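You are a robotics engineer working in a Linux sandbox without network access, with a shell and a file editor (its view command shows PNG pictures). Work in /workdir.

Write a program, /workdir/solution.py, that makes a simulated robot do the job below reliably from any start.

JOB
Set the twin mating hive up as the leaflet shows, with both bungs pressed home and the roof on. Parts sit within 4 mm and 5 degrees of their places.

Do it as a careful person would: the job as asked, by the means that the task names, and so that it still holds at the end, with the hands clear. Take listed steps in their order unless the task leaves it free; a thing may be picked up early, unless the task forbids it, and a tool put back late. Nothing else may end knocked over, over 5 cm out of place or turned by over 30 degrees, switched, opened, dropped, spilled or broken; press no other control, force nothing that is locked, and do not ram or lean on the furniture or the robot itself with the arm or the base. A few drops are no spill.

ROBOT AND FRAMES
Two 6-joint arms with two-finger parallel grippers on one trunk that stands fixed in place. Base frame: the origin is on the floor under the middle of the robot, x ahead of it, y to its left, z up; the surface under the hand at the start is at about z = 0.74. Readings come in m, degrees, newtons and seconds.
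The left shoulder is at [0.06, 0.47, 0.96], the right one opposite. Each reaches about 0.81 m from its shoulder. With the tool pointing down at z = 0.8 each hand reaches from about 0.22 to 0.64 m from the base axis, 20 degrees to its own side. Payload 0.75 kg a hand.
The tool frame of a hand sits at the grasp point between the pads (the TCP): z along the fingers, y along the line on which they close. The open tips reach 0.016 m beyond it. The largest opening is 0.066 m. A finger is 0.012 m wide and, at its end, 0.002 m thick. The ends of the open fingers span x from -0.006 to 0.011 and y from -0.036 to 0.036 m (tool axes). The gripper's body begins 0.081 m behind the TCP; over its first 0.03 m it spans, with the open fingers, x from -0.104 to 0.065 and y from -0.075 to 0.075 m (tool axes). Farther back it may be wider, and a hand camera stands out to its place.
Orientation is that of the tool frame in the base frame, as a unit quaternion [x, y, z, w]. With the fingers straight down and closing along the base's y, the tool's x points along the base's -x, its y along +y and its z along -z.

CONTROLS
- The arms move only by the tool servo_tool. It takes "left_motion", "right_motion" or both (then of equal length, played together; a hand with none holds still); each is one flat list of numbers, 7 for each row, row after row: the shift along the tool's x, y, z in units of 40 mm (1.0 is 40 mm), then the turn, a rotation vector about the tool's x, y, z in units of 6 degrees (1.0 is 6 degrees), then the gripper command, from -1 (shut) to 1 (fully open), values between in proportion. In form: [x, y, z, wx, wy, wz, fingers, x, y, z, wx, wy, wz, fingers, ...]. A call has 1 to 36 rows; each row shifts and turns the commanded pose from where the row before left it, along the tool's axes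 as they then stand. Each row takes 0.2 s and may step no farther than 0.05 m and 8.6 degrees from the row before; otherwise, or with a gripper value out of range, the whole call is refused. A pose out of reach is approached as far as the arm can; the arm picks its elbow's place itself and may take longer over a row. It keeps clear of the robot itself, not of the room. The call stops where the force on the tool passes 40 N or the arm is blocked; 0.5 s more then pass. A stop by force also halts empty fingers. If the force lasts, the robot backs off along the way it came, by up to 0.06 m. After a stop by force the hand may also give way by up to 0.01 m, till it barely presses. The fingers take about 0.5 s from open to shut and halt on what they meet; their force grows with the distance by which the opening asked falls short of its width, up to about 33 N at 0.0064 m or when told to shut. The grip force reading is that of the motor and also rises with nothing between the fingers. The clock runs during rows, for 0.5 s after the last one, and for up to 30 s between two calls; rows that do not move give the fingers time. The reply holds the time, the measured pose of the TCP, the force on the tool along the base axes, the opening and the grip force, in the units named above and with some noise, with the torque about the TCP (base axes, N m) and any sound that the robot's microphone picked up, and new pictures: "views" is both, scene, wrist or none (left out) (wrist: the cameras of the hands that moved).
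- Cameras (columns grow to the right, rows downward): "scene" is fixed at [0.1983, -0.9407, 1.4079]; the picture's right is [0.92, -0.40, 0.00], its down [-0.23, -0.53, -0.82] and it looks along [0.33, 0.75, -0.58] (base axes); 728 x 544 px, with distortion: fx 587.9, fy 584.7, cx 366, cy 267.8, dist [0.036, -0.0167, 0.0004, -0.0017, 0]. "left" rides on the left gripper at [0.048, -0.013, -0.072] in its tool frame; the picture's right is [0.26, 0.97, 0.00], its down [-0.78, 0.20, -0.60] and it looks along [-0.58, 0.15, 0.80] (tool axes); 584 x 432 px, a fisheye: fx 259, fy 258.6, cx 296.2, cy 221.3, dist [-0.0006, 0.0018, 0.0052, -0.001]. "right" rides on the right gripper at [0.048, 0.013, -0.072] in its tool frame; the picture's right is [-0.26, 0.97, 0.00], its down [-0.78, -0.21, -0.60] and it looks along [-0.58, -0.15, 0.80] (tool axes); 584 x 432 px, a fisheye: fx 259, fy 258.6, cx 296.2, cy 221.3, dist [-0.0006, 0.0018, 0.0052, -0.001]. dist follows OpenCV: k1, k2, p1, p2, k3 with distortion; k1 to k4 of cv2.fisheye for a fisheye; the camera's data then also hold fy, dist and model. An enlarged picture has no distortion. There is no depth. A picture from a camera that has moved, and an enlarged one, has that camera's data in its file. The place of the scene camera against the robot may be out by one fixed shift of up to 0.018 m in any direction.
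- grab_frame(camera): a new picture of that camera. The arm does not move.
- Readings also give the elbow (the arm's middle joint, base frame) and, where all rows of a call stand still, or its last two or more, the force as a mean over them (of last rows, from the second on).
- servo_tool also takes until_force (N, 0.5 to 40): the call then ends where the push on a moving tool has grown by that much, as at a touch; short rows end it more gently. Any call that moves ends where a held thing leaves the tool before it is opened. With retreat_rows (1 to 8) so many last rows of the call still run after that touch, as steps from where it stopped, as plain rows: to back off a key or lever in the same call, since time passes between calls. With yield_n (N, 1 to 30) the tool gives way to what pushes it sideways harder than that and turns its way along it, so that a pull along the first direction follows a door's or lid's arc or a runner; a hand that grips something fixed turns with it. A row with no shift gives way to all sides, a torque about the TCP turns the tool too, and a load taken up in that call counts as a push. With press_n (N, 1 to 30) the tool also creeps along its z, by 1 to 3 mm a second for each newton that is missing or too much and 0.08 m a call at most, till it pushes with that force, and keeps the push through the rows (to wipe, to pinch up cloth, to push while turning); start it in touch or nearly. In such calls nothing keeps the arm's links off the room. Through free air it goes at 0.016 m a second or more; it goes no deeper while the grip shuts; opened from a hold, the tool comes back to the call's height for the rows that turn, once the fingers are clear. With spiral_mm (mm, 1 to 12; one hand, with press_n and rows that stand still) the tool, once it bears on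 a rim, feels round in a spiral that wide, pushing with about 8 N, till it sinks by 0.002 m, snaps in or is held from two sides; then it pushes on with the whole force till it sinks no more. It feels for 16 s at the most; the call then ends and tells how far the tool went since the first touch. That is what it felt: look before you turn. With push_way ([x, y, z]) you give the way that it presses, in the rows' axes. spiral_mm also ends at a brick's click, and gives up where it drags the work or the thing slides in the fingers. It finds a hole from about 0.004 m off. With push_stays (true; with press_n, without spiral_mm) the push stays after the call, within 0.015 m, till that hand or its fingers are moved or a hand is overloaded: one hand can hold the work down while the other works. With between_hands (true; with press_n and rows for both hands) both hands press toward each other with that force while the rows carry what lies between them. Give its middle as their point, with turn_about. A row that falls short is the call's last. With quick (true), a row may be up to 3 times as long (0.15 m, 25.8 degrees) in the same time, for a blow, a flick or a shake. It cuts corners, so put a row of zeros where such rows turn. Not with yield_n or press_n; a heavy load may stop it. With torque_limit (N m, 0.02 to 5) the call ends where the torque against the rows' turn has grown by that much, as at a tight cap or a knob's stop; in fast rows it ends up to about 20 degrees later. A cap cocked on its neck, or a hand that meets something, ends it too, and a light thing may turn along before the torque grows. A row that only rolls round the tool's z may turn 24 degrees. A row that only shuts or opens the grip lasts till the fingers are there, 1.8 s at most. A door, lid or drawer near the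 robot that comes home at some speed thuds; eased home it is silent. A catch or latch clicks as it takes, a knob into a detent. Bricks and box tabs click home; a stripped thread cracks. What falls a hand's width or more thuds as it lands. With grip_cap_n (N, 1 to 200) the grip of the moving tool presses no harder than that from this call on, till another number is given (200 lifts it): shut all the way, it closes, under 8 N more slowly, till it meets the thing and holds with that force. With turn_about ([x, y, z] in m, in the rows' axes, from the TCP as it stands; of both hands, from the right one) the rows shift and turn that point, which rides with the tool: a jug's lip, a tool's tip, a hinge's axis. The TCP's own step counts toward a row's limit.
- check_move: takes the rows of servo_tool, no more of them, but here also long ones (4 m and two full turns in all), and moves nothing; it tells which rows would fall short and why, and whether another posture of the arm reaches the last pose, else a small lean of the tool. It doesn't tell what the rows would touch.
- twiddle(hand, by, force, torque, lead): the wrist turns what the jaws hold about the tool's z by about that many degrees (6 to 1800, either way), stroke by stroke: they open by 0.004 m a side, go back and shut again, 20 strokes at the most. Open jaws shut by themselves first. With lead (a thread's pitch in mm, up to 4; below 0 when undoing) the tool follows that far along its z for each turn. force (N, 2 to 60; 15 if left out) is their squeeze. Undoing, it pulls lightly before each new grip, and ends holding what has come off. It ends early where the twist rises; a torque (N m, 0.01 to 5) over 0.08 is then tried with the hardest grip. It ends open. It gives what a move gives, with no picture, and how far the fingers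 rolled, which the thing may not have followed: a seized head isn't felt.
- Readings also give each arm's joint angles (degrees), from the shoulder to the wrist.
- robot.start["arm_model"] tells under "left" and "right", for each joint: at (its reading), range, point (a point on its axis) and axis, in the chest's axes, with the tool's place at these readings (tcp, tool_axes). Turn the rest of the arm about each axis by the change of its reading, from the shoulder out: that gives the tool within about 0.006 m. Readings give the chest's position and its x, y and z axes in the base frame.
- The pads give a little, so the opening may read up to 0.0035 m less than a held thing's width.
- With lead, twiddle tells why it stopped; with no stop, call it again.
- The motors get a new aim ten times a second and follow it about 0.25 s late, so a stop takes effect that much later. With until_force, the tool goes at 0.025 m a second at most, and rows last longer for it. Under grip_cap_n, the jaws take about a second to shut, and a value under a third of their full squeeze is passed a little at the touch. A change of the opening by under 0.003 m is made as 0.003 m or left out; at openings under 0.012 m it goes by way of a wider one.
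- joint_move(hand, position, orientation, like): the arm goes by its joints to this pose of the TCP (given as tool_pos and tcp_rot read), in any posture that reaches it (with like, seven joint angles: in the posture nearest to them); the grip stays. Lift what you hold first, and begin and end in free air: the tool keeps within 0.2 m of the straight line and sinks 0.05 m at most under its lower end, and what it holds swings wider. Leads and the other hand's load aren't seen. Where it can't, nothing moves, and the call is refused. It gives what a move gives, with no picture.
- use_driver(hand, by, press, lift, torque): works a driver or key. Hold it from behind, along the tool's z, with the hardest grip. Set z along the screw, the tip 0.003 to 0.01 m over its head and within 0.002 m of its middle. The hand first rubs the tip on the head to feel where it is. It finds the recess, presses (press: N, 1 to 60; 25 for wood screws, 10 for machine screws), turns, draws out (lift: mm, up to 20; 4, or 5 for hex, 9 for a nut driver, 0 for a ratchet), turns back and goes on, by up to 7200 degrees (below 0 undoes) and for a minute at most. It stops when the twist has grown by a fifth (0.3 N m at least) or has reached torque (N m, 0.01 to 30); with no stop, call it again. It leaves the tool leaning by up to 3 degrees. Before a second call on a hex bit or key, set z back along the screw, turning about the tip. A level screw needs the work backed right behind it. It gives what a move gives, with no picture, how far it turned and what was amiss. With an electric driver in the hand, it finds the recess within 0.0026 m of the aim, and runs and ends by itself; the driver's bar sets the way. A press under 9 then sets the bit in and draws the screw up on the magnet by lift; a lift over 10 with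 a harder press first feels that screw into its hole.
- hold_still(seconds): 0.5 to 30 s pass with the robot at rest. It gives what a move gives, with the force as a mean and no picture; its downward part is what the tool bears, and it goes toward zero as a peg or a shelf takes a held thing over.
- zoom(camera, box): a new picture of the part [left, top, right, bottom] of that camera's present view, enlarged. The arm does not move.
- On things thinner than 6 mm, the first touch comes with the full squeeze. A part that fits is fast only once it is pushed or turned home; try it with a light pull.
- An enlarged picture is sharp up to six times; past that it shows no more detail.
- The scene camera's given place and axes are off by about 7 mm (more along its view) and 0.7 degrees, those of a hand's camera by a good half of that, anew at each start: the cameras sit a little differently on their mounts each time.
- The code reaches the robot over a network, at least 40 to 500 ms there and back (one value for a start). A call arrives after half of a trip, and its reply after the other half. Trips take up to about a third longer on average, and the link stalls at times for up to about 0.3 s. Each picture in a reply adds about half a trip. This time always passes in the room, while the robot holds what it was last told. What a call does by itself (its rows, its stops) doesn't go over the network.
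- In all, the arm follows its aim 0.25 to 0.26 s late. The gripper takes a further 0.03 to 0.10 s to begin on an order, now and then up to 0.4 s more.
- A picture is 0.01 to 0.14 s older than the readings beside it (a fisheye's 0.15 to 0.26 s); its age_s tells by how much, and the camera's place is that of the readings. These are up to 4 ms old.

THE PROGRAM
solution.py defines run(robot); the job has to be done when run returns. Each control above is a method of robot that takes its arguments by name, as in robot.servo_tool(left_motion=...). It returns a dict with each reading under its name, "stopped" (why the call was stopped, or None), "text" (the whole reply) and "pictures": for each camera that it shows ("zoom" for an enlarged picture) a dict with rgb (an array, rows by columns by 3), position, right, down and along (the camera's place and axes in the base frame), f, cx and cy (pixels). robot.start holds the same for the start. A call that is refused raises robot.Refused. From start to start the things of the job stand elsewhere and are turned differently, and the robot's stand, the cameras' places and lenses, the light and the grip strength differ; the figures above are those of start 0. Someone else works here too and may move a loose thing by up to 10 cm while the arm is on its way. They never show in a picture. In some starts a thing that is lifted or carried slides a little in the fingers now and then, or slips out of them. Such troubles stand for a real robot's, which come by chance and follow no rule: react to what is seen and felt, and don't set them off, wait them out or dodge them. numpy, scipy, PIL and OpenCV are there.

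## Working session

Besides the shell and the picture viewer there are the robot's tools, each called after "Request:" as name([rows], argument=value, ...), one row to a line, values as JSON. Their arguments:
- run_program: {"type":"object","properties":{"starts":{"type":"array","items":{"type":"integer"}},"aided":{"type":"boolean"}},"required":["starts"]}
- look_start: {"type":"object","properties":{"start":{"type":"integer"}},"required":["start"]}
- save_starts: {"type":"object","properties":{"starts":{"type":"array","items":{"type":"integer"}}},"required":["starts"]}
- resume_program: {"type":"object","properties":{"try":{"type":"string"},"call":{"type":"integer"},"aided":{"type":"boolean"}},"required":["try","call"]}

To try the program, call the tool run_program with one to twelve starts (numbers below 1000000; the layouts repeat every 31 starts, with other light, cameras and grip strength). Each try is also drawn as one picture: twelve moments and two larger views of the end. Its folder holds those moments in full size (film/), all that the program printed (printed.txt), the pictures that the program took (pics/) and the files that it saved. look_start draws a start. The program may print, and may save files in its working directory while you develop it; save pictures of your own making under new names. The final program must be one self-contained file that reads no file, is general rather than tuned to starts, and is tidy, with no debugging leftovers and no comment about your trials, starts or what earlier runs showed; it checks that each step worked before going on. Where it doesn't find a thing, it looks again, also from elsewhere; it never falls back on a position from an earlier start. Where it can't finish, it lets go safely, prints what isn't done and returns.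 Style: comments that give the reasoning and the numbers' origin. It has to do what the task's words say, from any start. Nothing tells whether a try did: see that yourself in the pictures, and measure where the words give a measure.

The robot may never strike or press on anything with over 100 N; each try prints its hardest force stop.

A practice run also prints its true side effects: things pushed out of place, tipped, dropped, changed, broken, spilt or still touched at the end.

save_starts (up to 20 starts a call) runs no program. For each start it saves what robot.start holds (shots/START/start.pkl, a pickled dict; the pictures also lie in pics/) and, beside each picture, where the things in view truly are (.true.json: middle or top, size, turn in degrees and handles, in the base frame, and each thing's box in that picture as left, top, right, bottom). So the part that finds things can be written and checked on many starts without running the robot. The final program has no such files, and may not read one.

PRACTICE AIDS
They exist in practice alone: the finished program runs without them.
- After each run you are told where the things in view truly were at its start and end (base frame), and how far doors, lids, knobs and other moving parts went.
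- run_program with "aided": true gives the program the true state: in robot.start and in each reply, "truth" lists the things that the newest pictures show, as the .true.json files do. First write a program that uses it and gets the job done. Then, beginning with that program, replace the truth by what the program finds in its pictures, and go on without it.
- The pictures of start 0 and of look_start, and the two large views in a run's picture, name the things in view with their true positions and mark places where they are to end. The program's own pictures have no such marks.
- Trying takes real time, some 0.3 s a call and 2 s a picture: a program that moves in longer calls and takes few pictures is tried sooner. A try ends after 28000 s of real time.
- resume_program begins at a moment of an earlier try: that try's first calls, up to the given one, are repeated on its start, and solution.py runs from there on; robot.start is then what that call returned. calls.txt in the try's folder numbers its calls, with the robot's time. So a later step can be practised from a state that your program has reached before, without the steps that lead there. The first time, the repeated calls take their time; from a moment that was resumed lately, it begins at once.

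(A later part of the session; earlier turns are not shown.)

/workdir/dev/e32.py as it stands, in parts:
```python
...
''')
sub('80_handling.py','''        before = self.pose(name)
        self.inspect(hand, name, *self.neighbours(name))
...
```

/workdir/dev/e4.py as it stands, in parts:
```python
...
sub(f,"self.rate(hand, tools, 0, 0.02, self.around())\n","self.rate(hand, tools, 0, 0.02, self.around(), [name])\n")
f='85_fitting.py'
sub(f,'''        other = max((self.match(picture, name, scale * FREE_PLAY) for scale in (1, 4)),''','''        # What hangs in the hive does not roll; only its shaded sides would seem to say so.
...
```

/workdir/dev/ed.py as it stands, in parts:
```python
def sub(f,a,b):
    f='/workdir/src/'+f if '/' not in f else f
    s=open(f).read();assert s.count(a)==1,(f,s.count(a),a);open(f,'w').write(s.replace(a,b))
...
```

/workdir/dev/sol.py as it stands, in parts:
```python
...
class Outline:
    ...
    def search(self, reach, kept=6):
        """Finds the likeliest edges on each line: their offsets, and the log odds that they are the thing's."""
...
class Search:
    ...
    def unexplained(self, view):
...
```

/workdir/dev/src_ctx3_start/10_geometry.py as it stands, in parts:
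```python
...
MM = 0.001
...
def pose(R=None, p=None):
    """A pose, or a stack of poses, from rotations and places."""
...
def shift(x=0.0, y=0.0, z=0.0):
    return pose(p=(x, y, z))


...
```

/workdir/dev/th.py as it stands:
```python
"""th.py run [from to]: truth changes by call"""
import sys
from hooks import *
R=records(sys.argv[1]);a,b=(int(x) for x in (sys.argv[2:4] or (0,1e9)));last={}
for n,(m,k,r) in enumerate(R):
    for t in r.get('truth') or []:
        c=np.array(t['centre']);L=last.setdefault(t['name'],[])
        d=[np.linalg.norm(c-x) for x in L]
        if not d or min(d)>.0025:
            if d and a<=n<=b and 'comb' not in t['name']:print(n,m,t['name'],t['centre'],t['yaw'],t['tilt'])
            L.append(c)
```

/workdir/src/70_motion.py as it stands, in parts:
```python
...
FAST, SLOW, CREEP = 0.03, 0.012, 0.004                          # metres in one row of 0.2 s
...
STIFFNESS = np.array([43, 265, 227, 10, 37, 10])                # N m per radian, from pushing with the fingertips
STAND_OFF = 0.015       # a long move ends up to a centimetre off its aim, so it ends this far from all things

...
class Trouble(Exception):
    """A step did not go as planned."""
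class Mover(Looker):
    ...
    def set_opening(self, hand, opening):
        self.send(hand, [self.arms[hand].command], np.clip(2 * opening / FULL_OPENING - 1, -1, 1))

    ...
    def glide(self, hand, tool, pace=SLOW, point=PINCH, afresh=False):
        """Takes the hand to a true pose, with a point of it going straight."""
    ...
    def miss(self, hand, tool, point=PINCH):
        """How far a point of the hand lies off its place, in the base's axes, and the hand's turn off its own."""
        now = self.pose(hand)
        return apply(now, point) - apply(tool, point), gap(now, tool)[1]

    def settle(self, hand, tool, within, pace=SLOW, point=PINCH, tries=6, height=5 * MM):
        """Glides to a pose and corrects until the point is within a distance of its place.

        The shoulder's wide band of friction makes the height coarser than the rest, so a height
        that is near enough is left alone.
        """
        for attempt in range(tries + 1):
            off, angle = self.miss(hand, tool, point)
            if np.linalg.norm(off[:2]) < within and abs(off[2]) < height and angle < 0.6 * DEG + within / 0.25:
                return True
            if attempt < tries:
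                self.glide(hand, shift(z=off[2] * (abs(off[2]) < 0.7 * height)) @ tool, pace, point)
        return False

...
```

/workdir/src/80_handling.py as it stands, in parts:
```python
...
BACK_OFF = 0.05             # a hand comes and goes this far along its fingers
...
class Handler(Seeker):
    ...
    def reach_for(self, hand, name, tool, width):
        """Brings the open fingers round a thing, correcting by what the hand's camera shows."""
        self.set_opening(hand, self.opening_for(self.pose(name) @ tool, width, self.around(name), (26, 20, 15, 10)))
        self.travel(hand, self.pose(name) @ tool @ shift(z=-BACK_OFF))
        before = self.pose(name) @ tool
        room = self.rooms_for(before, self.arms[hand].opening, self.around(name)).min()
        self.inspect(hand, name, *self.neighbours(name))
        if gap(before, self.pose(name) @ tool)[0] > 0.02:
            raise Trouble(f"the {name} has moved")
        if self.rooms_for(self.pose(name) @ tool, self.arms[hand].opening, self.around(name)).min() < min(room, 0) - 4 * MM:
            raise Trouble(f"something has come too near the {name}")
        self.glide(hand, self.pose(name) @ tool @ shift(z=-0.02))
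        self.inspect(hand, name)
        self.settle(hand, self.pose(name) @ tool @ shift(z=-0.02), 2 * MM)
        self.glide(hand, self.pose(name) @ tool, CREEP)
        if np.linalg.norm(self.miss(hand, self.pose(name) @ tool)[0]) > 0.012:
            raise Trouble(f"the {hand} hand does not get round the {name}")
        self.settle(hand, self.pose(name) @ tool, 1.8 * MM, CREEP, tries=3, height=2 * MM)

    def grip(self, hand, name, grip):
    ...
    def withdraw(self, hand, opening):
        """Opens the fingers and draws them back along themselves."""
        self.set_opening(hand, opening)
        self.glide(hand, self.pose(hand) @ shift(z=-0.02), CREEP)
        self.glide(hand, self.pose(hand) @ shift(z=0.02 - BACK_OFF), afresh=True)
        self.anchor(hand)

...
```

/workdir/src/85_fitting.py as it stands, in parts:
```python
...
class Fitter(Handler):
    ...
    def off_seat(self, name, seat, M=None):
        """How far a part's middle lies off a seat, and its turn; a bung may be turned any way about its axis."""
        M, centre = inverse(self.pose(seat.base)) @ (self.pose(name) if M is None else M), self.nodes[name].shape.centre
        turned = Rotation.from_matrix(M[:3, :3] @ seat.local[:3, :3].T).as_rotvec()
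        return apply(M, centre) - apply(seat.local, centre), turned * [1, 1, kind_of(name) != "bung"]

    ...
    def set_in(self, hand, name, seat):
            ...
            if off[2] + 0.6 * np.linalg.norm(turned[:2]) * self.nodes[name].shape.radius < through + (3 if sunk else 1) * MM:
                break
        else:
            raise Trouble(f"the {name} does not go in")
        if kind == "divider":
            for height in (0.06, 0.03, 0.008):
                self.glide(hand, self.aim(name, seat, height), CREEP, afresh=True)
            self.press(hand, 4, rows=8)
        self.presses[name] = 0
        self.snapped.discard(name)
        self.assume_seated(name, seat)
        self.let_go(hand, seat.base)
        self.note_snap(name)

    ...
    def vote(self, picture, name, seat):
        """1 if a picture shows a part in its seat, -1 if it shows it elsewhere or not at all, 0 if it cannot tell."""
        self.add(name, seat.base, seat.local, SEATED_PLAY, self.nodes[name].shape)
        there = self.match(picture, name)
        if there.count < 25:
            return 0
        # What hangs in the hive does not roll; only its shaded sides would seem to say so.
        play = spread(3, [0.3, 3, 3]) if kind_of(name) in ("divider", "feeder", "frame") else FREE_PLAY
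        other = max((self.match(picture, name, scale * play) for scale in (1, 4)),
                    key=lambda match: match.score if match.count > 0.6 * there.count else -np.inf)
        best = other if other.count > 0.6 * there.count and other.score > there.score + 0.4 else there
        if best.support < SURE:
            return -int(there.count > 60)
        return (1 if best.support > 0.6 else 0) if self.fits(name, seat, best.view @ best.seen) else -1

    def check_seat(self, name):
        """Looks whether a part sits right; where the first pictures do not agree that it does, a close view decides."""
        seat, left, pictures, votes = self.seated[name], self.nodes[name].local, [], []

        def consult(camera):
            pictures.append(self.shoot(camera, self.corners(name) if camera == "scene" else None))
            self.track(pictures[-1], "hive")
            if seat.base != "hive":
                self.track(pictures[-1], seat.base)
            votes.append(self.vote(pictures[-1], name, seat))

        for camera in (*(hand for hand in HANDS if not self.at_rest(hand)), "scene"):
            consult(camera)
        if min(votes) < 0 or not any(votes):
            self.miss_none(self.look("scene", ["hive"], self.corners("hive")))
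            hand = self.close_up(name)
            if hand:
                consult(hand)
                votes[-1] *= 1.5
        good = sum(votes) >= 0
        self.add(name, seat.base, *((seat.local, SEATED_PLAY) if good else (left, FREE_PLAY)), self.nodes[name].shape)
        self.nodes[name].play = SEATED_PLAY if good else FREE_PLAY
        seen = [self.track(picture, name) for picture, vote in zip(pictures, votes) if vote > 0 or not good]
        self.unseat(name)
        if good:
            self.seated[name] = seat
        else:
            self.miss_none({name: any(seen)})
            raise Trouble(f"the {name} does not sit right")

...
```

```bash
cd /workdir/dev && S=400 python ov.py 032_start44 605r 606r 611r 605 && cat ../src/50_vision.py | sed -n 95,232p
```

```text
class Outline:
    """The visible edge points of a shape that lies at `seen` in the camera's frame."""

    def __init__(self, picture, shape, seen, view, others, most=450):
        self.picture, self.seen = picture, seen
        points, tangents = apply(seen, shape.points), shape.tangents @ seen[:3, :3].T
        pixels = picture.project(points)
        along = picture.project(points + tangents * MM) - pixels
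        # A point every three pixels is enough, and fewer where the thing fills the picture.
        rank = shape.ranks * 3 / np.clip(np.linalg.norm(along, axis=1), 1e-6, 3)
        keep = np.flatnonzero(picture.inside(pixels, 5) & (points[:, 2] > 0.015) & (rank < 1))
        keep = keep[np.argsort(rank[keep])[:5 * most]]
        bodies = [(shape, view @ seen)] + others
        across = unit(along[:, ::-1] * [-1, 1])
        depth = np.maximum(*(trace(bodies, view, picture.rays(pixels[keep] + side * 0.02 * across[keep]))[0]
                             for side in (-1, 1)))
        keep = keep[depth > points[keep, 2] - 0.4 * MM][:2 * most]
        (depth_a, body_a, paint_a, normal_a), (depth_b, body_b, paint_b, normal_b) = (
            trace(bodies, view, picture.rays(pixels[keep] + side * 1.5 * across[keep])) for side in (-1, 1))
        own_depth, slack = points[keep, 2], 2 * MM + 8 * points[keep, 2] / picture.f
        shows = (paint_a != paint_b) | ((normal_a * normal_b).sum(1) < 0.8) | (abs(depth_a - depth_b) > slack)
        covered = ((body_a != 0) & (depth_a < own_depth - slack)) | ((body_b != 0) & (depth_b < own_depth - slack))
        good = np.flatnonzero(shows & ~covered)[:most]
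        keep = keep[good]
        self.paints = np.stack([paint_a[good], paint_b[good]], 1)
        self.pixels, self.across, self.count = pixels[keep], across[keep], len(keep)
        self.pixel_size = points[keep, 2] / picture.f
        # How far each point moves across its edge for a small motion of the thing.
        pull = np.c_[self.across, -(self.across * picture.rays(self.pixels)[:, :2]).sum(1)] / self.pixel_size[:, None]
        pull = pull @ seen[:3, :3]
        self.points = shape.points[keep]
        self.slopes = np.c_[pull, np.cross(self.points, pull)]

    def search(self, reach, kept=6):
        """Finds the likeliest edges on each line: their offsets, and the log odds that they are the thing's."""
        steps = np.arange(-reach - 3, reach + 4.0)
        line = self.pixels[:, None] + self.across[:, None] * steps[:, None]
        beside = 1.5 * self.across[:, None, ::-1] * [-1, 1]
        rgb = sum(self.picture.colours(line + side * beside) for side in (-1, 0, 1)) / 3
        strength = np.linalg.norm(rgb[:, 3:-1] - rgb[:, 1:-3], axis=2)
        before, at, after = strength[:, :-2], strength[:, 1:-1], strength[:, 2:]
        rows, columns = np.nonzero((at > before) & (at >= after) & (at > 2) & self.picture.inside(line[:, 3:-3]))
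        before, at, after = before[rows, columns], at[rows, columns], after[rows, columns]
        change = tint(rgb[rows, columns + 5]) - tint(rgb[rows, columns + 1])
        expected = (TINTS[self.paints[:, 1]] - TINTS[self.paints[:, 0]])[rows]
        # Shading changes brightness much and hue little; so near an edge, blur leaves about 0.7 of a contrast.
        sigma = np.array([0.35, 0.018, 0.025]) + abs(expected) * [0, 0.25, 0.25] + abs(change[:, :1]) * [0.2, 0.04, 0.07]
        sigma[np.maximum(rgb[rows, columns + 5], rgb[rows, columns + 1]).max(1) > 240] += 0, 0.05, 0.07     # clipped
        sigma[(self.paints == OTHER).any(1)[rows]] = 0.4, 0.2, 0.2
        clutter = 0.6 * density(change, np.array([0.04, 0.012, 0.016])) + 0.4 * density(change, np.array([0.35, 0.12, 0.12]))
        odds, offsets = np.full((2, self.count, 2 * reach + 1), NO_EDGE)
        odds[rows, columns] = np.minimum(np.log(0.1 + density(change - 0.7 * expected, sigma) / (clutter + 0.05)), 3)
        offsets[rows, columns] = columns - reach + 0.5 * (before - after) / (before - 2 * at + after)
        best = np.argsort(-odds, axis=1)[:, :kept]
        self.offsets, self.odds = np.take_along_axis(offsets, best, 1), np.take_along_axis(odds, best, 1)

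    def nearest(self, moves, blur):
        """For points moved across their edges (lines by cases): each one's score and edge."""
        scores = self.odds[:, None] - 0.5 * ((self.offsets[:, None] - moves[..., None]) / blur) ** 2
        return np.maximum(scores.max(2), NO_EDGE), np.take_along_axis(self.offsets, scores.argmax(2), 1)

    def share(self):
        """The weight of one point: neighbours on an edge err together, so they count as fewer."""
        return min(0.25, 40 / self.count)

    def climb(self, root, start, tries, rng):
        """The best pose within a prior, from many first guesses at once.

        Poses are in the prior's own units: root turns them into motions.  The outline was drawn at
        start.  Edges attract from far at first and from ever nearer later.
        """
        slopes = self.slopes @ root
        width = np.sqrt((slopes ** 2).sum(1).mean() + ((slopes @ start) ** 2).mean())
        reach = int(np.clip(3 * width + 2, 4, 130))
        self.search(reach, 4 + reach // 10)
        guesses = np.vstack([start, rng.normal(size=(tries, 6)) * 1.2])
        products = (slopes[:, :, None] * slopes[:, None]).reshape(-1, 36)
        lines, grid = np.arange(self.count)[:, None], np.arange(-reach, reach + 1.0)
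        for blur in np.geomspace(max(width / 5, 1), max(width / 25, 0.6), 4):
            table, targets = self.nearest(np.tile(grid, (self.count, 1)), blur)
            for _ in range(3):
                cells = np.clip(np.rint(slopes @ (guesses - start).T).astype(int) + reach, 0, 2 * reach)
                scores = table[lines, cells]
                weights = (1 - np.exp(NO_EDGE - scores)).T * self.share() / blur ** 2
                total = self.share() * scores.sum(0) - 0.5 * (guesses ** 2).sum(1)
                pulls = (weights * (targets[lines, cells].T + slopes @ start)) @ slopes
                guesses = np.linalg.solve((weights @ products).reshape(-1, 6, 6) + np.eye(6), pulls[..., None])[..., 0]
            guesses = guesses[np.argsort(-total)[:max(len(guesses) // 2, 1)]]
        return guesses[0], np.sqrt(((slopes @ (guesses[0] - start)) ** 2).mean())


class Match:
    """Where a thing is in a picture, given where it was expected (a pose and its covariance)."""

    def __init__(self, picture, shape, seen, cov, view, others, rng, rounds=4, tries=120):
        values, vectors = np.linalg.eigh(cov)
        root = vectors * np.sqrt(np.maximum(values, 1e-14))
        self.seen, self.count, self.support, self.score = seen, 0, 0.0, -np.inf
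        self.picture, self.shape, self.view, self.others = picture, shape, view, others
        guess = np.zeros(6)
        for _ in range(rounds):
            outline = Outline(picture, shape, seen @ motion(root @ guess), view, others, 300)
            if outline.count < 12:
                return
            guess, moved = outline.climb(root, guess, tries, rng)
            if moved < 2:
                break
        outline = Outline(picture, shape, seen @ motion(root @ guess), view, others)
        if outline.count < 12:
            return
        outline.search(5, 3)
        slopes, start = outline.slopes @ root, guess
        for blur in (1.0, 0.7, 0.5, 0.5, 0.4, 0.4):
            # The shapes are true to about 0.15 mm, which shows in the closest pictures.
            noise = np.hypot(blur, 0.15 * MM / outline.pixel_size)
            scores, targets = (a[:, 0] for a in outline.nearest((slopes @ (guess - start))[:, None], noise[:, None, None]))
            weights = (1 - np.exp(NO_EDGE - scores)) * outline.share() / noise ** 2
            guess = np.linalg.solve(slopes.T * weights @ slopes + np.eye(6), (weights * (targets + slopes @ start)) @ slopes)
        # A point supports the pose if its edge lies within what the picture and the shapes can tell.
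        leeway = np.hypot(0.5, 0.4 * MM / outline.pixel_size)[:, None, None]
        scores = outline.nearest((slopes @ (guess - start))[:, None], leeway)[0][:, 0]
        self.outline, self.scores = outline, scores
        self.seen, self.count, self.support = outline.seen @ motion(root @ (guess - start)), outline.count, np.mean(scores > -0.5)
        self.score, self.surprise = scores.mean(), np.linalg.norm(guess)
        # What the edges alone say, without the expectation.
        information = outline.slopes.T * weights @ outline.slopes + np.linalg.inv(spread(200, 200))
        self.noise = np.linalg.inv(information)
        self.measured = outline.seen, self.noise @ ((weights * targets) @ outline.slopes)

    def face_labels(self, bench):
        """The paints that show on the thing's visible face."""
        pixels = self.picture.project(apply(self.seen, self.shape.corners))
        low, high = np.clip([pixels.min(0), pixels.max(0)], 0, self.picture.size - 1)
        grid = np.stack(np.meshgrid(*np.linspace(low, high, 24).T), -1).reshape(-1, 2)
        bodies = [(self.shape, self.view @ self.seen)] + self.others
        grid = grid[trace(bodies, self.view, self.picture.rays(grid))[1] == 0]
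        return paint_labels(self.picture.colours(grid[None]), bench)[0] if len(grid) else np.array([OTHER])
```

View /workdir/v/a.png

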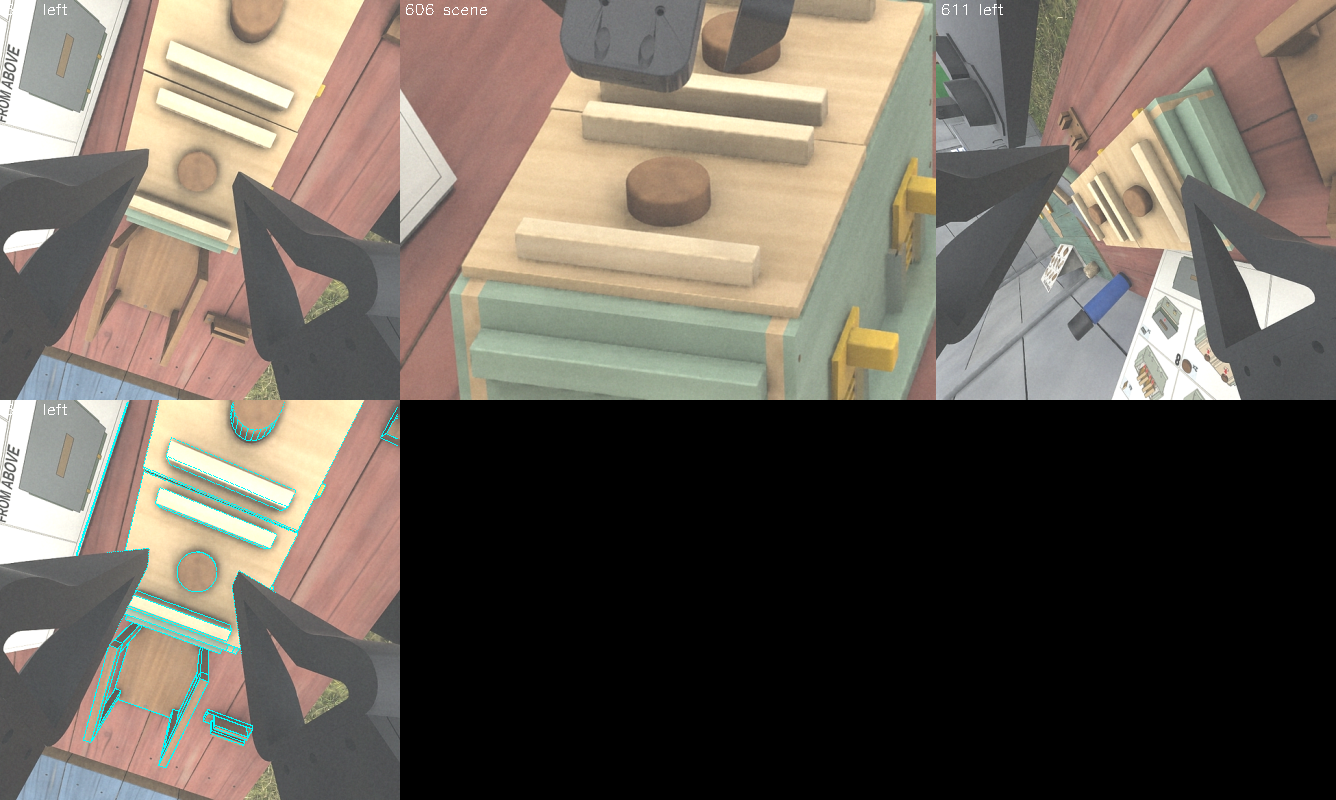

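```bash
cd /workdir && python dev/th.py 032_start44 612 780 | grep -i "slide\|hive" | cut -c1-200 | head -30; dev/seg 032_start44 722 760 | grep -v "CHECKPOINT\|find" | cut -c1-150 | head -70
```

```text
669 servo_tool queen guard slide [0.343, 0.055, 0.752] -33.0 90
719 servo_tool mating hive roof [0.435, -0.434, 0.797] 41.0 0
721 servo_tool mating hive roof [0.528, -0.001, 0.927] 91.0 1
724 servo_tool mating hive roof [0.528, 0.002, 0.901] 91.0 0
727 servo_tool mating hive roof [0.526, 0.002, 0.895] 91.0 0
728 servo_tool mating hive roof [0.527, 0.002, 0.89] 91.0 0
729 servo_tool mating hive roof [0.529, 0.003, 0.875] 91.0 0
768 servo_tool queen guard slide [0.343, 0.054, 0.775] -33.0 90
770 servo_tool queen guard slide [0.348, 0.093, 0.798] -11.0 89
772 servo_tool queen guard slide [0.348, 0.094, 0.765] -10.0 90
773 servo_tool queen guard slide [0.347, 0.094, 0.753] -10.0 90
   track #722 right roof True s0.85/1.86 n450 d (-0.0 0.0 0.0) (0.0 0.0 0.0)
   track #723 scene hive True s0.81/1.43 n450 s0.81/1.41 n450 d (0.0 -0.0 -0.0) (0.0 -0.0 -0.0)
   track #723 scene roof True s0.92/1.48 n450 d (0.4 0.4 -0.3) (0.1 -0.1 -0.0)
  watch #723 roof off(2.7 0.9 51.9)(-0.3 -1.1 0.1) sd(0.8  TRUE (2 1 53)t1
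    glide #724 miss(1.2 0.1 -0.0) 0.4 F(1 0 -2)
   track #725 right roof True s0.85/1.87 n450 s0.84/1.87 n450 d (0.0 -0.0 0.0) (-0.0 0.0 0.0)
   track #726 scene hive True s0.73/1.13 n450 s0.75/1.18 n450 d (0.0 -0.0 -0.0) (0.0 -0.0 -0.0)
   track #726 scene roof True s0.84/1.27 n450 s0.84/1.29 n450 d (0.4 0.0 -0.4) (0.0 -0.1 0.0)
  watch #726 roof off(0.1 1.1 25.6)(0.3 -0.3 -0.1) sd(0.7  TRUE (-1 1 27)t0
    glide #727 miss(-1.0 0.3 -0.9) 0.2 F(2 1 -2)
    glide #728 miss(-0.1 0.2 2.4) 0.2 F(-0 -0 -2)
    press(2,) swayTrue
      #729 moved(1.7 1.1 -15.5) F(2 -0 5) off(-1.4 1.9 0.2)(0.2 0.7 -0.2) sd(0.8 0
   track #730 right roof True s0.85/1.69 n450 s0.88/2.03 n450 d (0.7 -0.4 -0.2) (-0.4 -0.7 0.0)
   track #731 scene hive True s0.81/1.46 n399 s0.82/1.50 n399 d (0.0 0.0 -0.0) (0.0 -0.0 -0.0)
   track #731 scene roof True s0.80/1.08 n450 s0.84/1.15 n450 d (0.3 0.1 -0.4) (0.1 -0.1 -0.0)
  watch #731 roof off(-0.8 1.8 -0.3)(-0.0 -0.1 -0.2) sd(0. TRUE (-2 2 1)t0
 LETGO #731 q(34 50 52 42 59 104) F(2 -0 5) w19.6
    glide #733 miss(-0.5 1.7 -0.5) 0.4 F(6 5 -1)
    glide #734 miss(-2.4 2.1 -0.9) 0.5 F(7 5 -1)
  (before check off(-0.8 1.8 -0.3)(-0.0 -0.1 -0.2) sd(1.
   vote #735 right roof 1 s0.96/2.62 n449 s0.96/2.62 n449 s0.96/2.62 n449
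   track #736 scene hive True s0.86/1.79 n271 d (-0.0 -0.0 0.0) (0.0 0.0 0.0)
   vote #736 scene roof 1 s0.72/0.81 n450 s0.77/0.98 n450 s0.73/0.73 n450
   track #736 right roof True s0.96/2.62 n449 d (-1.2 1.7 -0.4) (0.0 -0.1 -0.1)
   track #736 scene roof True s0.74/0.87 n450 s0.73/0.85 n450 d (0.3 0.3 0.2) (0.1 0.1 -0.0)
 CHECK #736 roof off(-0.6 1.6 -0.0)(0.0 0.1 -0.1) sd(0.5 0.2 0.4)(0.1 0.1 0.1) TRUE (-2 2 1)t0
  travel #737 right miss(-1.1 2.5 9.5) 0.2 q(-45 -21 109 -2 62 -1) F(2 -2 2) w35.5
   track #738 scene hive True s0.83/1.60 n401 s0.83/1.59 n400 d (0.0 0.0 0.0) (0.0 0.0 -0.0)
   track #738 scene slide 1 False s0.14/-1.65 n190 s0.25/-1.13 n249 s0.26/-1.08 n209
   track #738 scene slide 2 True s0.58/0.30 n163 s0.59/0.34 n165 d (-0.1 0.0 0.0) (0.1 0.1 -0.1)
   track #738 scene roof True s0.83/0.96 n450 s0.87/1.11 n450 d (0.1 0.1 -0.1) (-0.0 0.0 -0.0)
AUDIT #738 ('slide', 'roof') ['slide 1']
  (before check off(-0.5 -0.5 -0.3)(1.0 -0.6 -0.0) sd(0.
   track #739 scene hive True s0.74/1.31 n450 s0.75/1.33 n450 d (0.0 0.0 -0.0) (0.0 -0.0 -0.0)
   vote #739 scene slide 1 -1 s0.23/-1.20 n337 s0.34/-0.74 n443 s0.19/-1.40 n421
   track #740 scene hive True s0.82/1.57 n401 s0.82/1.58 n401 d (0.0 0.0 -0.0) (0.0 0.0 -0.0)
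  travel #741 right miss(0.6 -0.9 5.7) 0.3 q(73 31 77 -22 69 32) F(-1 -4 -0) w35.5
CLOSEUP #742 slide 1 right
   track #743 right hive True s0.76/1.11 n353 s0.75/1.09 n353 d (0.3 -0.3 -0.1) (-0.0 0.1 -0.1)
   vote #743 right slide 1 -1 s0.10/-1.79 n105 s0.26/-1.14 n144 s0.25/-1.14 n144
   track #743 scene slide 1 None s0.35/-0.81 n443 s0.33/-0.79 n444 s0.16/-1.81 n443
   track #743 right slide 1 None s0.26/-1.13 n140 s0.29/-1.00 n117 s0.26/-1.15 n90
 LOSE #743 slide 1 err(102 11 25) yaw-56 tilt1/90
TROUBLE #743 the slide 1 is not where it was
    glide #746 miss(2.1 -0.7 -1.8) 0.2 F(2 1 -2)
    glide #747 miss(1.4 -0.8 -1.0) 0.5 F(-0 1 -3)
SEEK ['slide 1']
  travel #748 right miss(-4.4 0.6 7.6) 0.5 q(-46 -21 110 -1 62 -3) F(3 -2 2) w65.5
   track #749 scene rack True s0.79/1.07 n417 s0.80/1.10 n418 d (-0.0 -0.0 -0.0) (-0.0 0.0 0.0)
   track #749 scene divider stand True s0.85/1.16 n130 s0.84/1.15 n130 d (0.1 -0.1 0.0) (-0.0 -0.0 0.0)
   track #749 scene slide stand True s0.86/1.47 n134 d (0.0 -0.0 -0.0) (0.0 -0.0 -0.0)
 enter slide 1 (331.0 34.5 737.6)(-32.7 -0.3 -90.3) err(3 3 -3) yaw0 tilt90/90
CONFIRM #751 slide 1 err(3 3 -3) yaw0 tilt90/90
  travel #752 right miss(4.1 -1.3 7.4) 0.1 q(53 34 79 37 41 109) F(-3 -4 0) w65.5
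CLOSEUP #753 slide 1 right
   track #754 right hive True s0.46/-0.09 n228 s0.46/-0.08 n228 s0.46/-0.09 n227 d (-0.4 1.0 0.8) (0.3 0.0 0.1)
   track #754 right rack True s0.93/1.75 n215 d (-0.2 -0.0 -0.3) (-0.0 -0.1 -0.0)
   track #754 right divider stand True s0.55/0.15 n67 s0.72/0.82 n72 d (0.1 4.8 0.5) (-0.1 -0.1 -0.2)
   track #754 right slide stand True s0.60/0.25 n67 s0.65/0.32 n66 d (-0.0 -0.3 0.6) (-0.1 0.0 0.0)
   track #754 right slide 1 True s0.90/1.69 n208 d (-2.2 -2.6 2.4) (0.1 0.0 0.1)
 LOSE #754 slide 1 err(2 6 -0) yaw0 tilt90/90
 enter slide 1 (329.8 37.5 739.7)(-33.0 -0.4 -90.0) err(2 6 -1) yaw-0 tilt90/90
   track #757 scene hive True s0.76/1.22 n284 s0.76/1.23 n284 d (0.0 0.0 -0.0) (0.0 -0.0 0.0)
   track #757 scene slide 1 True s0.72/1.16 n65 s0.70/1.18 n63 d (0.0 0.0 0.0) (-0.3 -0.0 0.0)
  travel #758 right miss(-4.8 3.3 6.0) 0.4 q(-46 -21 110 -1 62 -2) F(2 -2 2) w65.5
REACH #758 left slide 1 pinch(0 -14 47) w12 tilt22 err(2 6 -1) yaw-0 tilt90/90
```

```bash
cd /workdir && python dev/th.py 032_start44 612 690 | cut -c1-200 | head -40; dev/seg 032_start44 630 672 | grep -v "CHECKPOINT\|find\|track" | cut -c1-150 | head -70; cat dev/th.py
```

```text
626 servo_tool inner cover [0.527, 0.063, 0.885] -90.0 1
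626 servo_tool cork bung [0.527, 0.063, 0.888] 166.0 1
628 servo_tool inner cover [0.526, 0.062, 0.9] -89.0 1
633 servo_tool inner cover [0.526, 0.064, 0.927] -89.0 1
633 servo_tool cork bung [0.526, 0.064, 0.929] 167.0 1
634 servo_tool inner cover [0.358, 0.131, 0.882] 82.0 0
634 servo_tool cork bung [0.358, 0.131, 0.884] -22.0 0
635 servo_tool inner cover [0.363, 0.089, 0.795] -170.0 1
635 servo_tool cork bung [0.363, 0.089, 0.798] 94.0 1
637 servo_tool inner cover [0.372, 0.098, 0.76] -169.0 2
637 servo_tool cork bung [0.372, 0.099, 0.763] 97.0 2
638 servo_tool inner cover [0.367, 0.096, 0.759] -170.0 2
638 servo_tool cork bung [0.367, 0.096, 0.761] 96.0 2
639 servo_tool inner cover [0.367, 0.094, 0.755] -170.0 3
639 servo_tool cork bung [0.367, 0.094, 0.757] 95.0 3
669 servo_tool inner cover [0.367, 0.095, 0.83] -171.0 1
669 servo_tool queen guard slide [0.343, 0.055, 0.752] -33.0 90
669 servo_tool cork bung [0.367, 0.095, 0.833] 95.0 1
671 servo_tool cork bung [0.522, 0.067, 0.916] -4.0 1
672 servo_tool cork bung [0.525, 0.064, 0.907] -4.0 1
674 servo_tool inner cover [0.528, 0.063, 0.879] 91.0 0
 LOSE #630 cover 2 err(3 7 -38) yaw0 tilt0/1
TROUBLE #630 the cover 2 is not where it was
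   nudge left (0 0 25)
    glide #633 miss(-0.3 1.0 0.8) 0.2 F(-7 6 -2)
PUTDOWN left bung 2
  travel #635 left miss(-4.3 -5.7 7.5) 1.8 q(-45 29 100 -20 39 -126) F(3 -4 -2) w32.9
    glide #637 miss(5.5 3.6 0.9) 1.3 F(1 1 2)
    glide #638 miss(-0.1 1.7 -1.4) 0.3 F(-3 2 0)
    glide #639 miss(0.8 -0.7 5.3) 0.4 F(-6 7 12)
    press(2,) swayFalse
      #640 moved(-0.0 -0.3 0.0) F(-4 4 5) off(180.1 151.6 -106.4)(-0.2 -0.2 0.0) s
 LETGO #640 q(-44 34 100 -22 34 -125) F(-4 4 5) w32.9
    glide #642 miss(-1.2 -0.7 -2.4) 0.3 F(4 -3 -3)
    glide #643 miss(-0.0 -1.2 -2.5) 0.7 F(4 -4 -2)
SEEK ['cover 2']
  travel #646 left miss(-0.9 -1.3 11.4) 0.6 q(69 -45 133 -3 64 -1) F(2 2 1) w51.1
 enter cover 2 (529.5 77.5 851.9)(-84.7 1.8 2.9) err(-0 138 2) yaw5 tilt3/0
CONFIRM #649 cover 2 err(-0 138 2) yaw5 tilt3/0
  travel #651 right miss(3.1 -2.8 6.6) 0.5 q(60 28 55 -11 48 139) F(-4 -5 -2) w40.0
CLOSEUP #652 cover 2 right
 LOSE #653 cover 2 err(2 134 2) yaw-5 tilt3/0
 enter cover 2 (370.5 98.8 740.4)(-170.3 0.3 -0.0) err(3 6 -2) yaw1 tilt0/2
CONFIRM #655 cover 2 err(3 6 -2) yaw1 tilt0/2
  travel #657 right miss(2.4 1.6 9.6) 0.9 q(-45 -20 108 -1 62 -2) F(3 -2 1) w65.9
  travel #658 left miss(0.1 0.4 6.1) 0.5 q(-31 27 79 -35 98 -6) F(-5 3 -1) w51.1
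CLOSEUP #659 cover 2 left
REACH #661 left cover 2 pinch(46 -38 18) w12 tilt30 err(3 5 -2) yaw1 tilt0/2
  travel #663 left miss(0.7 -0.4 6.5) 0.1 q(-58 52 59 8 98 20) F(-3 5 1) w31.8
    glide #665 miss(-0.2 -0.9 0.8) 0.3 F(1 -1 2)
    glide #667 miss(0.6 0.5 0.2) 0.4 F(1 -1 2)
 GRIP #668 cover 2 q(-57 52 69 8 88 19) F(1 -1 5) w11.1
   nudge left (0 0 80)
    glide #669 miss(-0.5 1.1 -2.4) 0.6 F(1 -0 -3)
SET left cover 2 (-62 0 110) t=0
  travel #672 left miss(-1.0 0.1 12.0) 0.7 q(-41 40 62 21 58 129) F(-5 4 -0) w11.1
"""th.py run [from to]: truth changes by call"""
import sys
from hooks import *
R=records(sys.argv[1]);a,b=(int(x) for x in (sys.argv[2:4] or (0,1e9)));last={}
for n,(m,k,r) in enumerate(R):
    for t in r.get('truth') or []:
        c=np.array(t['centre']);L=last.setdefault(t['name'],[])
        d=[np.linalg.norm(c-x) for x in L]
        if not d or min(d)>.0025:
            if d and a<=n<=b and 'comb' not in t['name']:print(n,m,t['name'],t['centre'],t['yaw'],t['tilt'])
            L.append(c)
```

```bash
cd /workdir && cat > /tmp/b.py <<'E'
import glob,re,collections,numpy as np
M=[]
for f in sorted(glob.glob('runs/02[6-9]*/log.txt')+glob.glob('runs/03*/log.txt')):
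    L=open(f).read().split('\n');ctx=''
    for i,l in enumerate(L):
        if l.startswith(' GRIP') and 'glide' in L[i-1]:
            v=[float(x) for x in re.search(r'miss\((\S+) (\S+) (\S+)\).*F\((\S+) (\S+) (\S+)\)',L[i-1]).groups()]
            M.append((np.linalg.norm(v[:3]),v[5]))
            if M[-1][0]>5.5:print(f[5:16],l[:30],L[i-1])
M=np.array(M);print(len(M),np.percentile(M,[50,90,99,100],axis=0))
E
python /tmp/b.py; cat dev/ed.py; for r in 032_start33 032_start46; do dev/hl $r | cut -c1-1500; done
```

```text
450 [[ 1.16619038  1.        ]
 [ 1.88706104  2.        ]
 [ 2.50532651  4.        ]
 [ 4.13521463 16.        ]]
def sub(f,a,b):
    f='/workdir/src/'+f if '/' not in f else f
    s=open(f).read();assert s.count(a)==1,(f,s.count(a),a);open(f,'w').write(s.replace(a,b))
def between(f,a,b,new):
    f='/workdir/src/'+f if '/' not in f else f
    s=open(f).read();i=s.index(a);j=s.index(b,i+1) if b else len(s);open(f,'w').write(s[:i]+new+s[j:])
032_start33 ?slide1 ?slide2 ?bung2 #44L:feeder1 putdown #66R:cover2 putdown #88L:cover1 putdown [#97 there is no room to put cover 1 down] putdown [#100 L arm finds no free way] putdown #115R:hive haul #159L:divider set ~ OK. #192L:feeder2 set ~ OK. #226L:feeder1 set OK. #252L:frame2 set OK. #283L:frame4 set ~ OK. #312L:frame3 set OK. #339L:frame1 set ~ OK. #370R:slide1 pass #383L:slide1 set ~ OK. drawout touch ~ ?slide2 #444R:slide2 pass #455L:slide2 set ~ OK. #494R:cover2 set OK. #521L:cover1 set OK. #550R:bung2 set OK. touch <snap> OK. #598R:bung1 set OK. touch <snap> OK. #650R:roof set OK. END real 2155 cpu 198 MEM 363.78
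032_start46 ?slide1 ?slide2 ?bung2 #46L:cover2 putdown #67R:cover1 putdown #89L:hive haul #122L:divider set OK. #156L:feeder1 set [#168 L arm finds no free way] set OK. #192L:feeder2 set OK. #218L:frame3 set OK. #249L:frame4 set ~ OK. #279L:frame2 set OK. #308L:frame1 set ~ OK. #338R:slide2 pass #352L:slide2 set [#365 L arm row 26 (L): held thing L tool; commande] seek ?slide2 #387R:slide1 pass #399L:slide1 set OK. #434L:slide2 pass #445R:slide2 pass #461L:slide2 set ~ OK. #499L:cover2 set OK. #526R:cover1 set OK. #552R:bung1 set ~ OK. touch <snap> OK. #599R:bung2 set OK. touch <snap> OK. #652R:roof set OK. END real 2184 cpu 186 MEM 362.848
```

```bash
cd /workdir && cat > /tmp/e.py <<'E'
import sys;sys.path.insert(0,'/workdir/dev')
from ed import *
sub('70_motion.py','''STAND_OFF = 0.015 ''','''# In free air the joints' friction reads as an upward force between -4 and 8 N; beyond these the hand is caught, or bears on something.
CAUGHT, BEARING = -5.5, 12
STAND_OFF = 0.015 ''')
sub('70_motion.py','''        The shoulder's wide band of friction makes the height coarser than the rest, so a height
        that is near enough is left alone.
''','''        The shoulder's wide band of friction makes the height coarser than the rest, so a height
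        that is near enough is left alone.  A hand that bears on something is not pushed on.
''')
sub('70_motion.py','''            if attempt < tries:
''','''            if attempt < tries and self.arms[hand].force[2] < BEARING:
''')
sub('80_handling.py','''        if np.linalg.norm(self.miss(hand, self.pose(name) @ tool)[0]) > 0.012:
            raise Trouble(f"the {hand} hand does not get round the {name}")
        self.settle(hand, self.pose(name) @ tool, 1.8 * MM, CREEP, tries=3, height=2 * MM)
''','''        if np.linalg.norm(self.miss(hand, self.pose(name) @ tool)[0]) < 0.012:
            self.settle(hand, self.pose(name) @ tool, 1.8 * MM, CREEP, tries=3, height=2 * MM)
        if np.linalg.norm(self.miss(hand, self.pose(name) @ tool)[0]) > 6.5 * MM:
            raise Trouble(f"the {hand} hand does not get round the {name}")
''')
sub('80_handling.py','''        """Opens the fingers and draws them back along themselves."""
        self.set_opening(hand, opening)
        self.glide(hand, self.pose(hand) @ shift(z=-0.02), CREEP)
        self.glide(hand, self.pose(hand) @ shift(z=0.02 - BACK_OFF), afresh=True)
''','''        """Opens the fingers and draws them back along themselves.  If they are caught, they go back and open wider."""
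        for wider in (0, 0.008, 0.016):
            self.set_opening(hand, opening + wider)
            start = self.pose(hand)
            self.glide(hand, start @ shift(z=-0.02), CREEP)
            if self.arms[hand].force[2] > CAUGHT or self.miss(hand, start)[0][2] > 0.008:
                break
            self.glide(hand, start, afresh=True)
        else:
            raise Trouble(f"the {hand} hand does not come free")
        self.glide(hand, self.pose(hand) @ shift(z=0.02 - BACK_OFF), afresh=True)
''')
sub('85_fitting.py','''        self.presses[name] = 0
''','''        # Beside a hanging part that has sunk right home, a finger could wedge as it opens.
        for _ in range(3):
            short = DROP[kind] - self.off_seat(name, seat)[0][2]
            if DROP[kind] and short > DROP[kind] / 2:
                self.glide(hand, shift(z=short) @ self.pose(hand), CREEP)
        self.presses[name] = 0
''')
sub('85_fitting.py','''        best = other if other.count > 0.6 * there.count and other.score > there.score + 0.4 else there
''','''        # A freer fit always scores a little better, so it counts only if the seat leaves edges unexplained.
        better = there.support < 0.85 and other.count > 0.6 * there.count and other.score > there.score + 0.4
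        best = other if better else there
''')
sub('85_fitting.py','''        good = sum(votes) >= 0
''','''        good = sum(votes) + 2 * (name in self.snapped) >= 0
''')
E
python /tmp/e.py; grep -n "def spread" -A6 src/10_geometry.py; dev/seg 032_start33 86 112 | grep -v "CHECKPOINT\|find\|track" | cut -c1-150; dev/seg 032_start46 156 172 | grep -v "CHECKPOINT\|find\|track" | cut -c1-150
```

```text
SITE 16 from (583.9 -97.5 740.0)(-95.0 0.0 0.0) to (403.9 -7.5 740.0)(-95.0 0.0 0.0) {'cover 1': np.int64(3)}
  travel #88 right miss(0.3 3.8 5.7) 0.7 q(-91 -20 109 4 61 -1) F(0 -1 -4) w28.2
REACH #88 left cover 1 pinch(46 -20 18) w12 tilt30 err(1 -2 -0) yaw-0 tilt0/0
  travel #90 left miss(-2.3 0.6 6.3) 0.5 q(-42 32 98 -42 45 -87) F(-4 4 2) w38.1
    glide #92 miss(0.9 -0.0 1.0) 0.5 F(-3 2 1)
    glide #94 miss(-0.1 -1.6 1.0) 0.3 F(-3 3 2)
 GRIP #95 cover 1 q(-45 40 94 -45 41 -84) F(-4 4 2) w11.1
   nudge left (0 0 25)
    glide #96 miss(-1.2 0.8 -5.3) 0.8 F(1 -1 -4)
PUTDOWN left cover 1
TROUBLE #97 there is no room to put the cover 1 down
   nudge left (0 0 25)
    glide #100 miss(1.1 -2.2 1.5) 0.2 F(0 -0 -3)
PUTDOWN left cover 1
   nudge left (0 0 25)
    glide #103 miss(-0.8 0.1 1.6) 0.3 F(-1 -0 -3)
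PUTDOWN left cover 1
  travel #105 left miss(0.9 3.2 8.8) 0.5 q(5 61 41 -32 75 -94) F(-8 -0 1) w11.1
    glide #107 miss(0.7 -3.0 3.5) 0.8 F(2 0 1)
    glide #108 miss(-1.5 -1.3 -1.1) 0.4 F(-10 -0 2)
    press(2,) swayFalse
      #109 moved(0.9 0.2 -0.6) F(-9 -1 3) off(-443.5 92.2 -110.5)(-0.1 0.1 -69.7)
 LETGO #109 q(5 65 43 -33 70 -91) F(-9 -1 3) w11.1
    glide #111 miss(0.9 -0.3 -4.3) 0.3 F(12 1 -3)
    glide #112 miss(0.5 0.1 -4.6) 0.3 F(10 0 -3)
REACH #156 left feeder 1 pinch(0 0 76) w32 tilt15 err(-3 6 -0) yaw-0 tilt0/0
  travel #159 left miss(-2.2 1.7 9.2) 0.6 q(-8 41 62 13 76 88) F(-2 0 1) w51.9
    glide #161 miss(0.4 0.6 1.2) 0.4 F(1 -0 2)
    glide #163 miss(-2.5 -0.4 -3.6) 0.8 F(-5 2 1)
    glide #164 miss(1.8 -0.2 1.3) 0.6 F(7 -1 -2)
    glide #165 miss(-0.9 -0.5 -0.2) 0.2 F(-7 1 1)
 GRIP #166 feeder 1 q(-7 45 65 14 68 87) F(-7 1 1) w31.0
   nudge left (0 0 25)
    glide #167 miss(-1.7 -0.8 -5.3) 0.5 F(0 0 -4)
SET left feeder 1 (96 0 29) t=0
   nudge left (0 0 25)
    glide #171 miss(0.7 0.2 1.0) 0.2 F(3 -0 -3)
SET left feeder 1 (96 0 29) t=400
```

```bash
cd /workdir && python build.py && cat build.py dev/run_full.py && cmp dev/run_full.py solution.py; df -h /workdir | tail -1; du -sh runs
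```

```text
import glob,sys
src=''.join(open(f).read() for f in sorted(glob.glob('/workdir/src/*.py')))
open('/workdir/dev/sol.py','w').write(src)
if len(sys.argv)>1 and sys.argv[1]=='final': open('/workdir/solution.py','w').write(src)
import os;os.environ['OMP_NUM_THREADS']='1'
import sys;sys.path.insert(0,'/workdir/dev')
from sol import *
from hooks import *
import sol,resource
def run(robot):
    install();install2();install3();sol.run(Recorder(robot));log('END real %.0f cpu %.0f MEM'%(time.time()-T0,time.process_time()),resource.getrusage(0).ru_maxrss/1e3)
/dev/vda        252G   12G   70G  15% /
11G	runs
```

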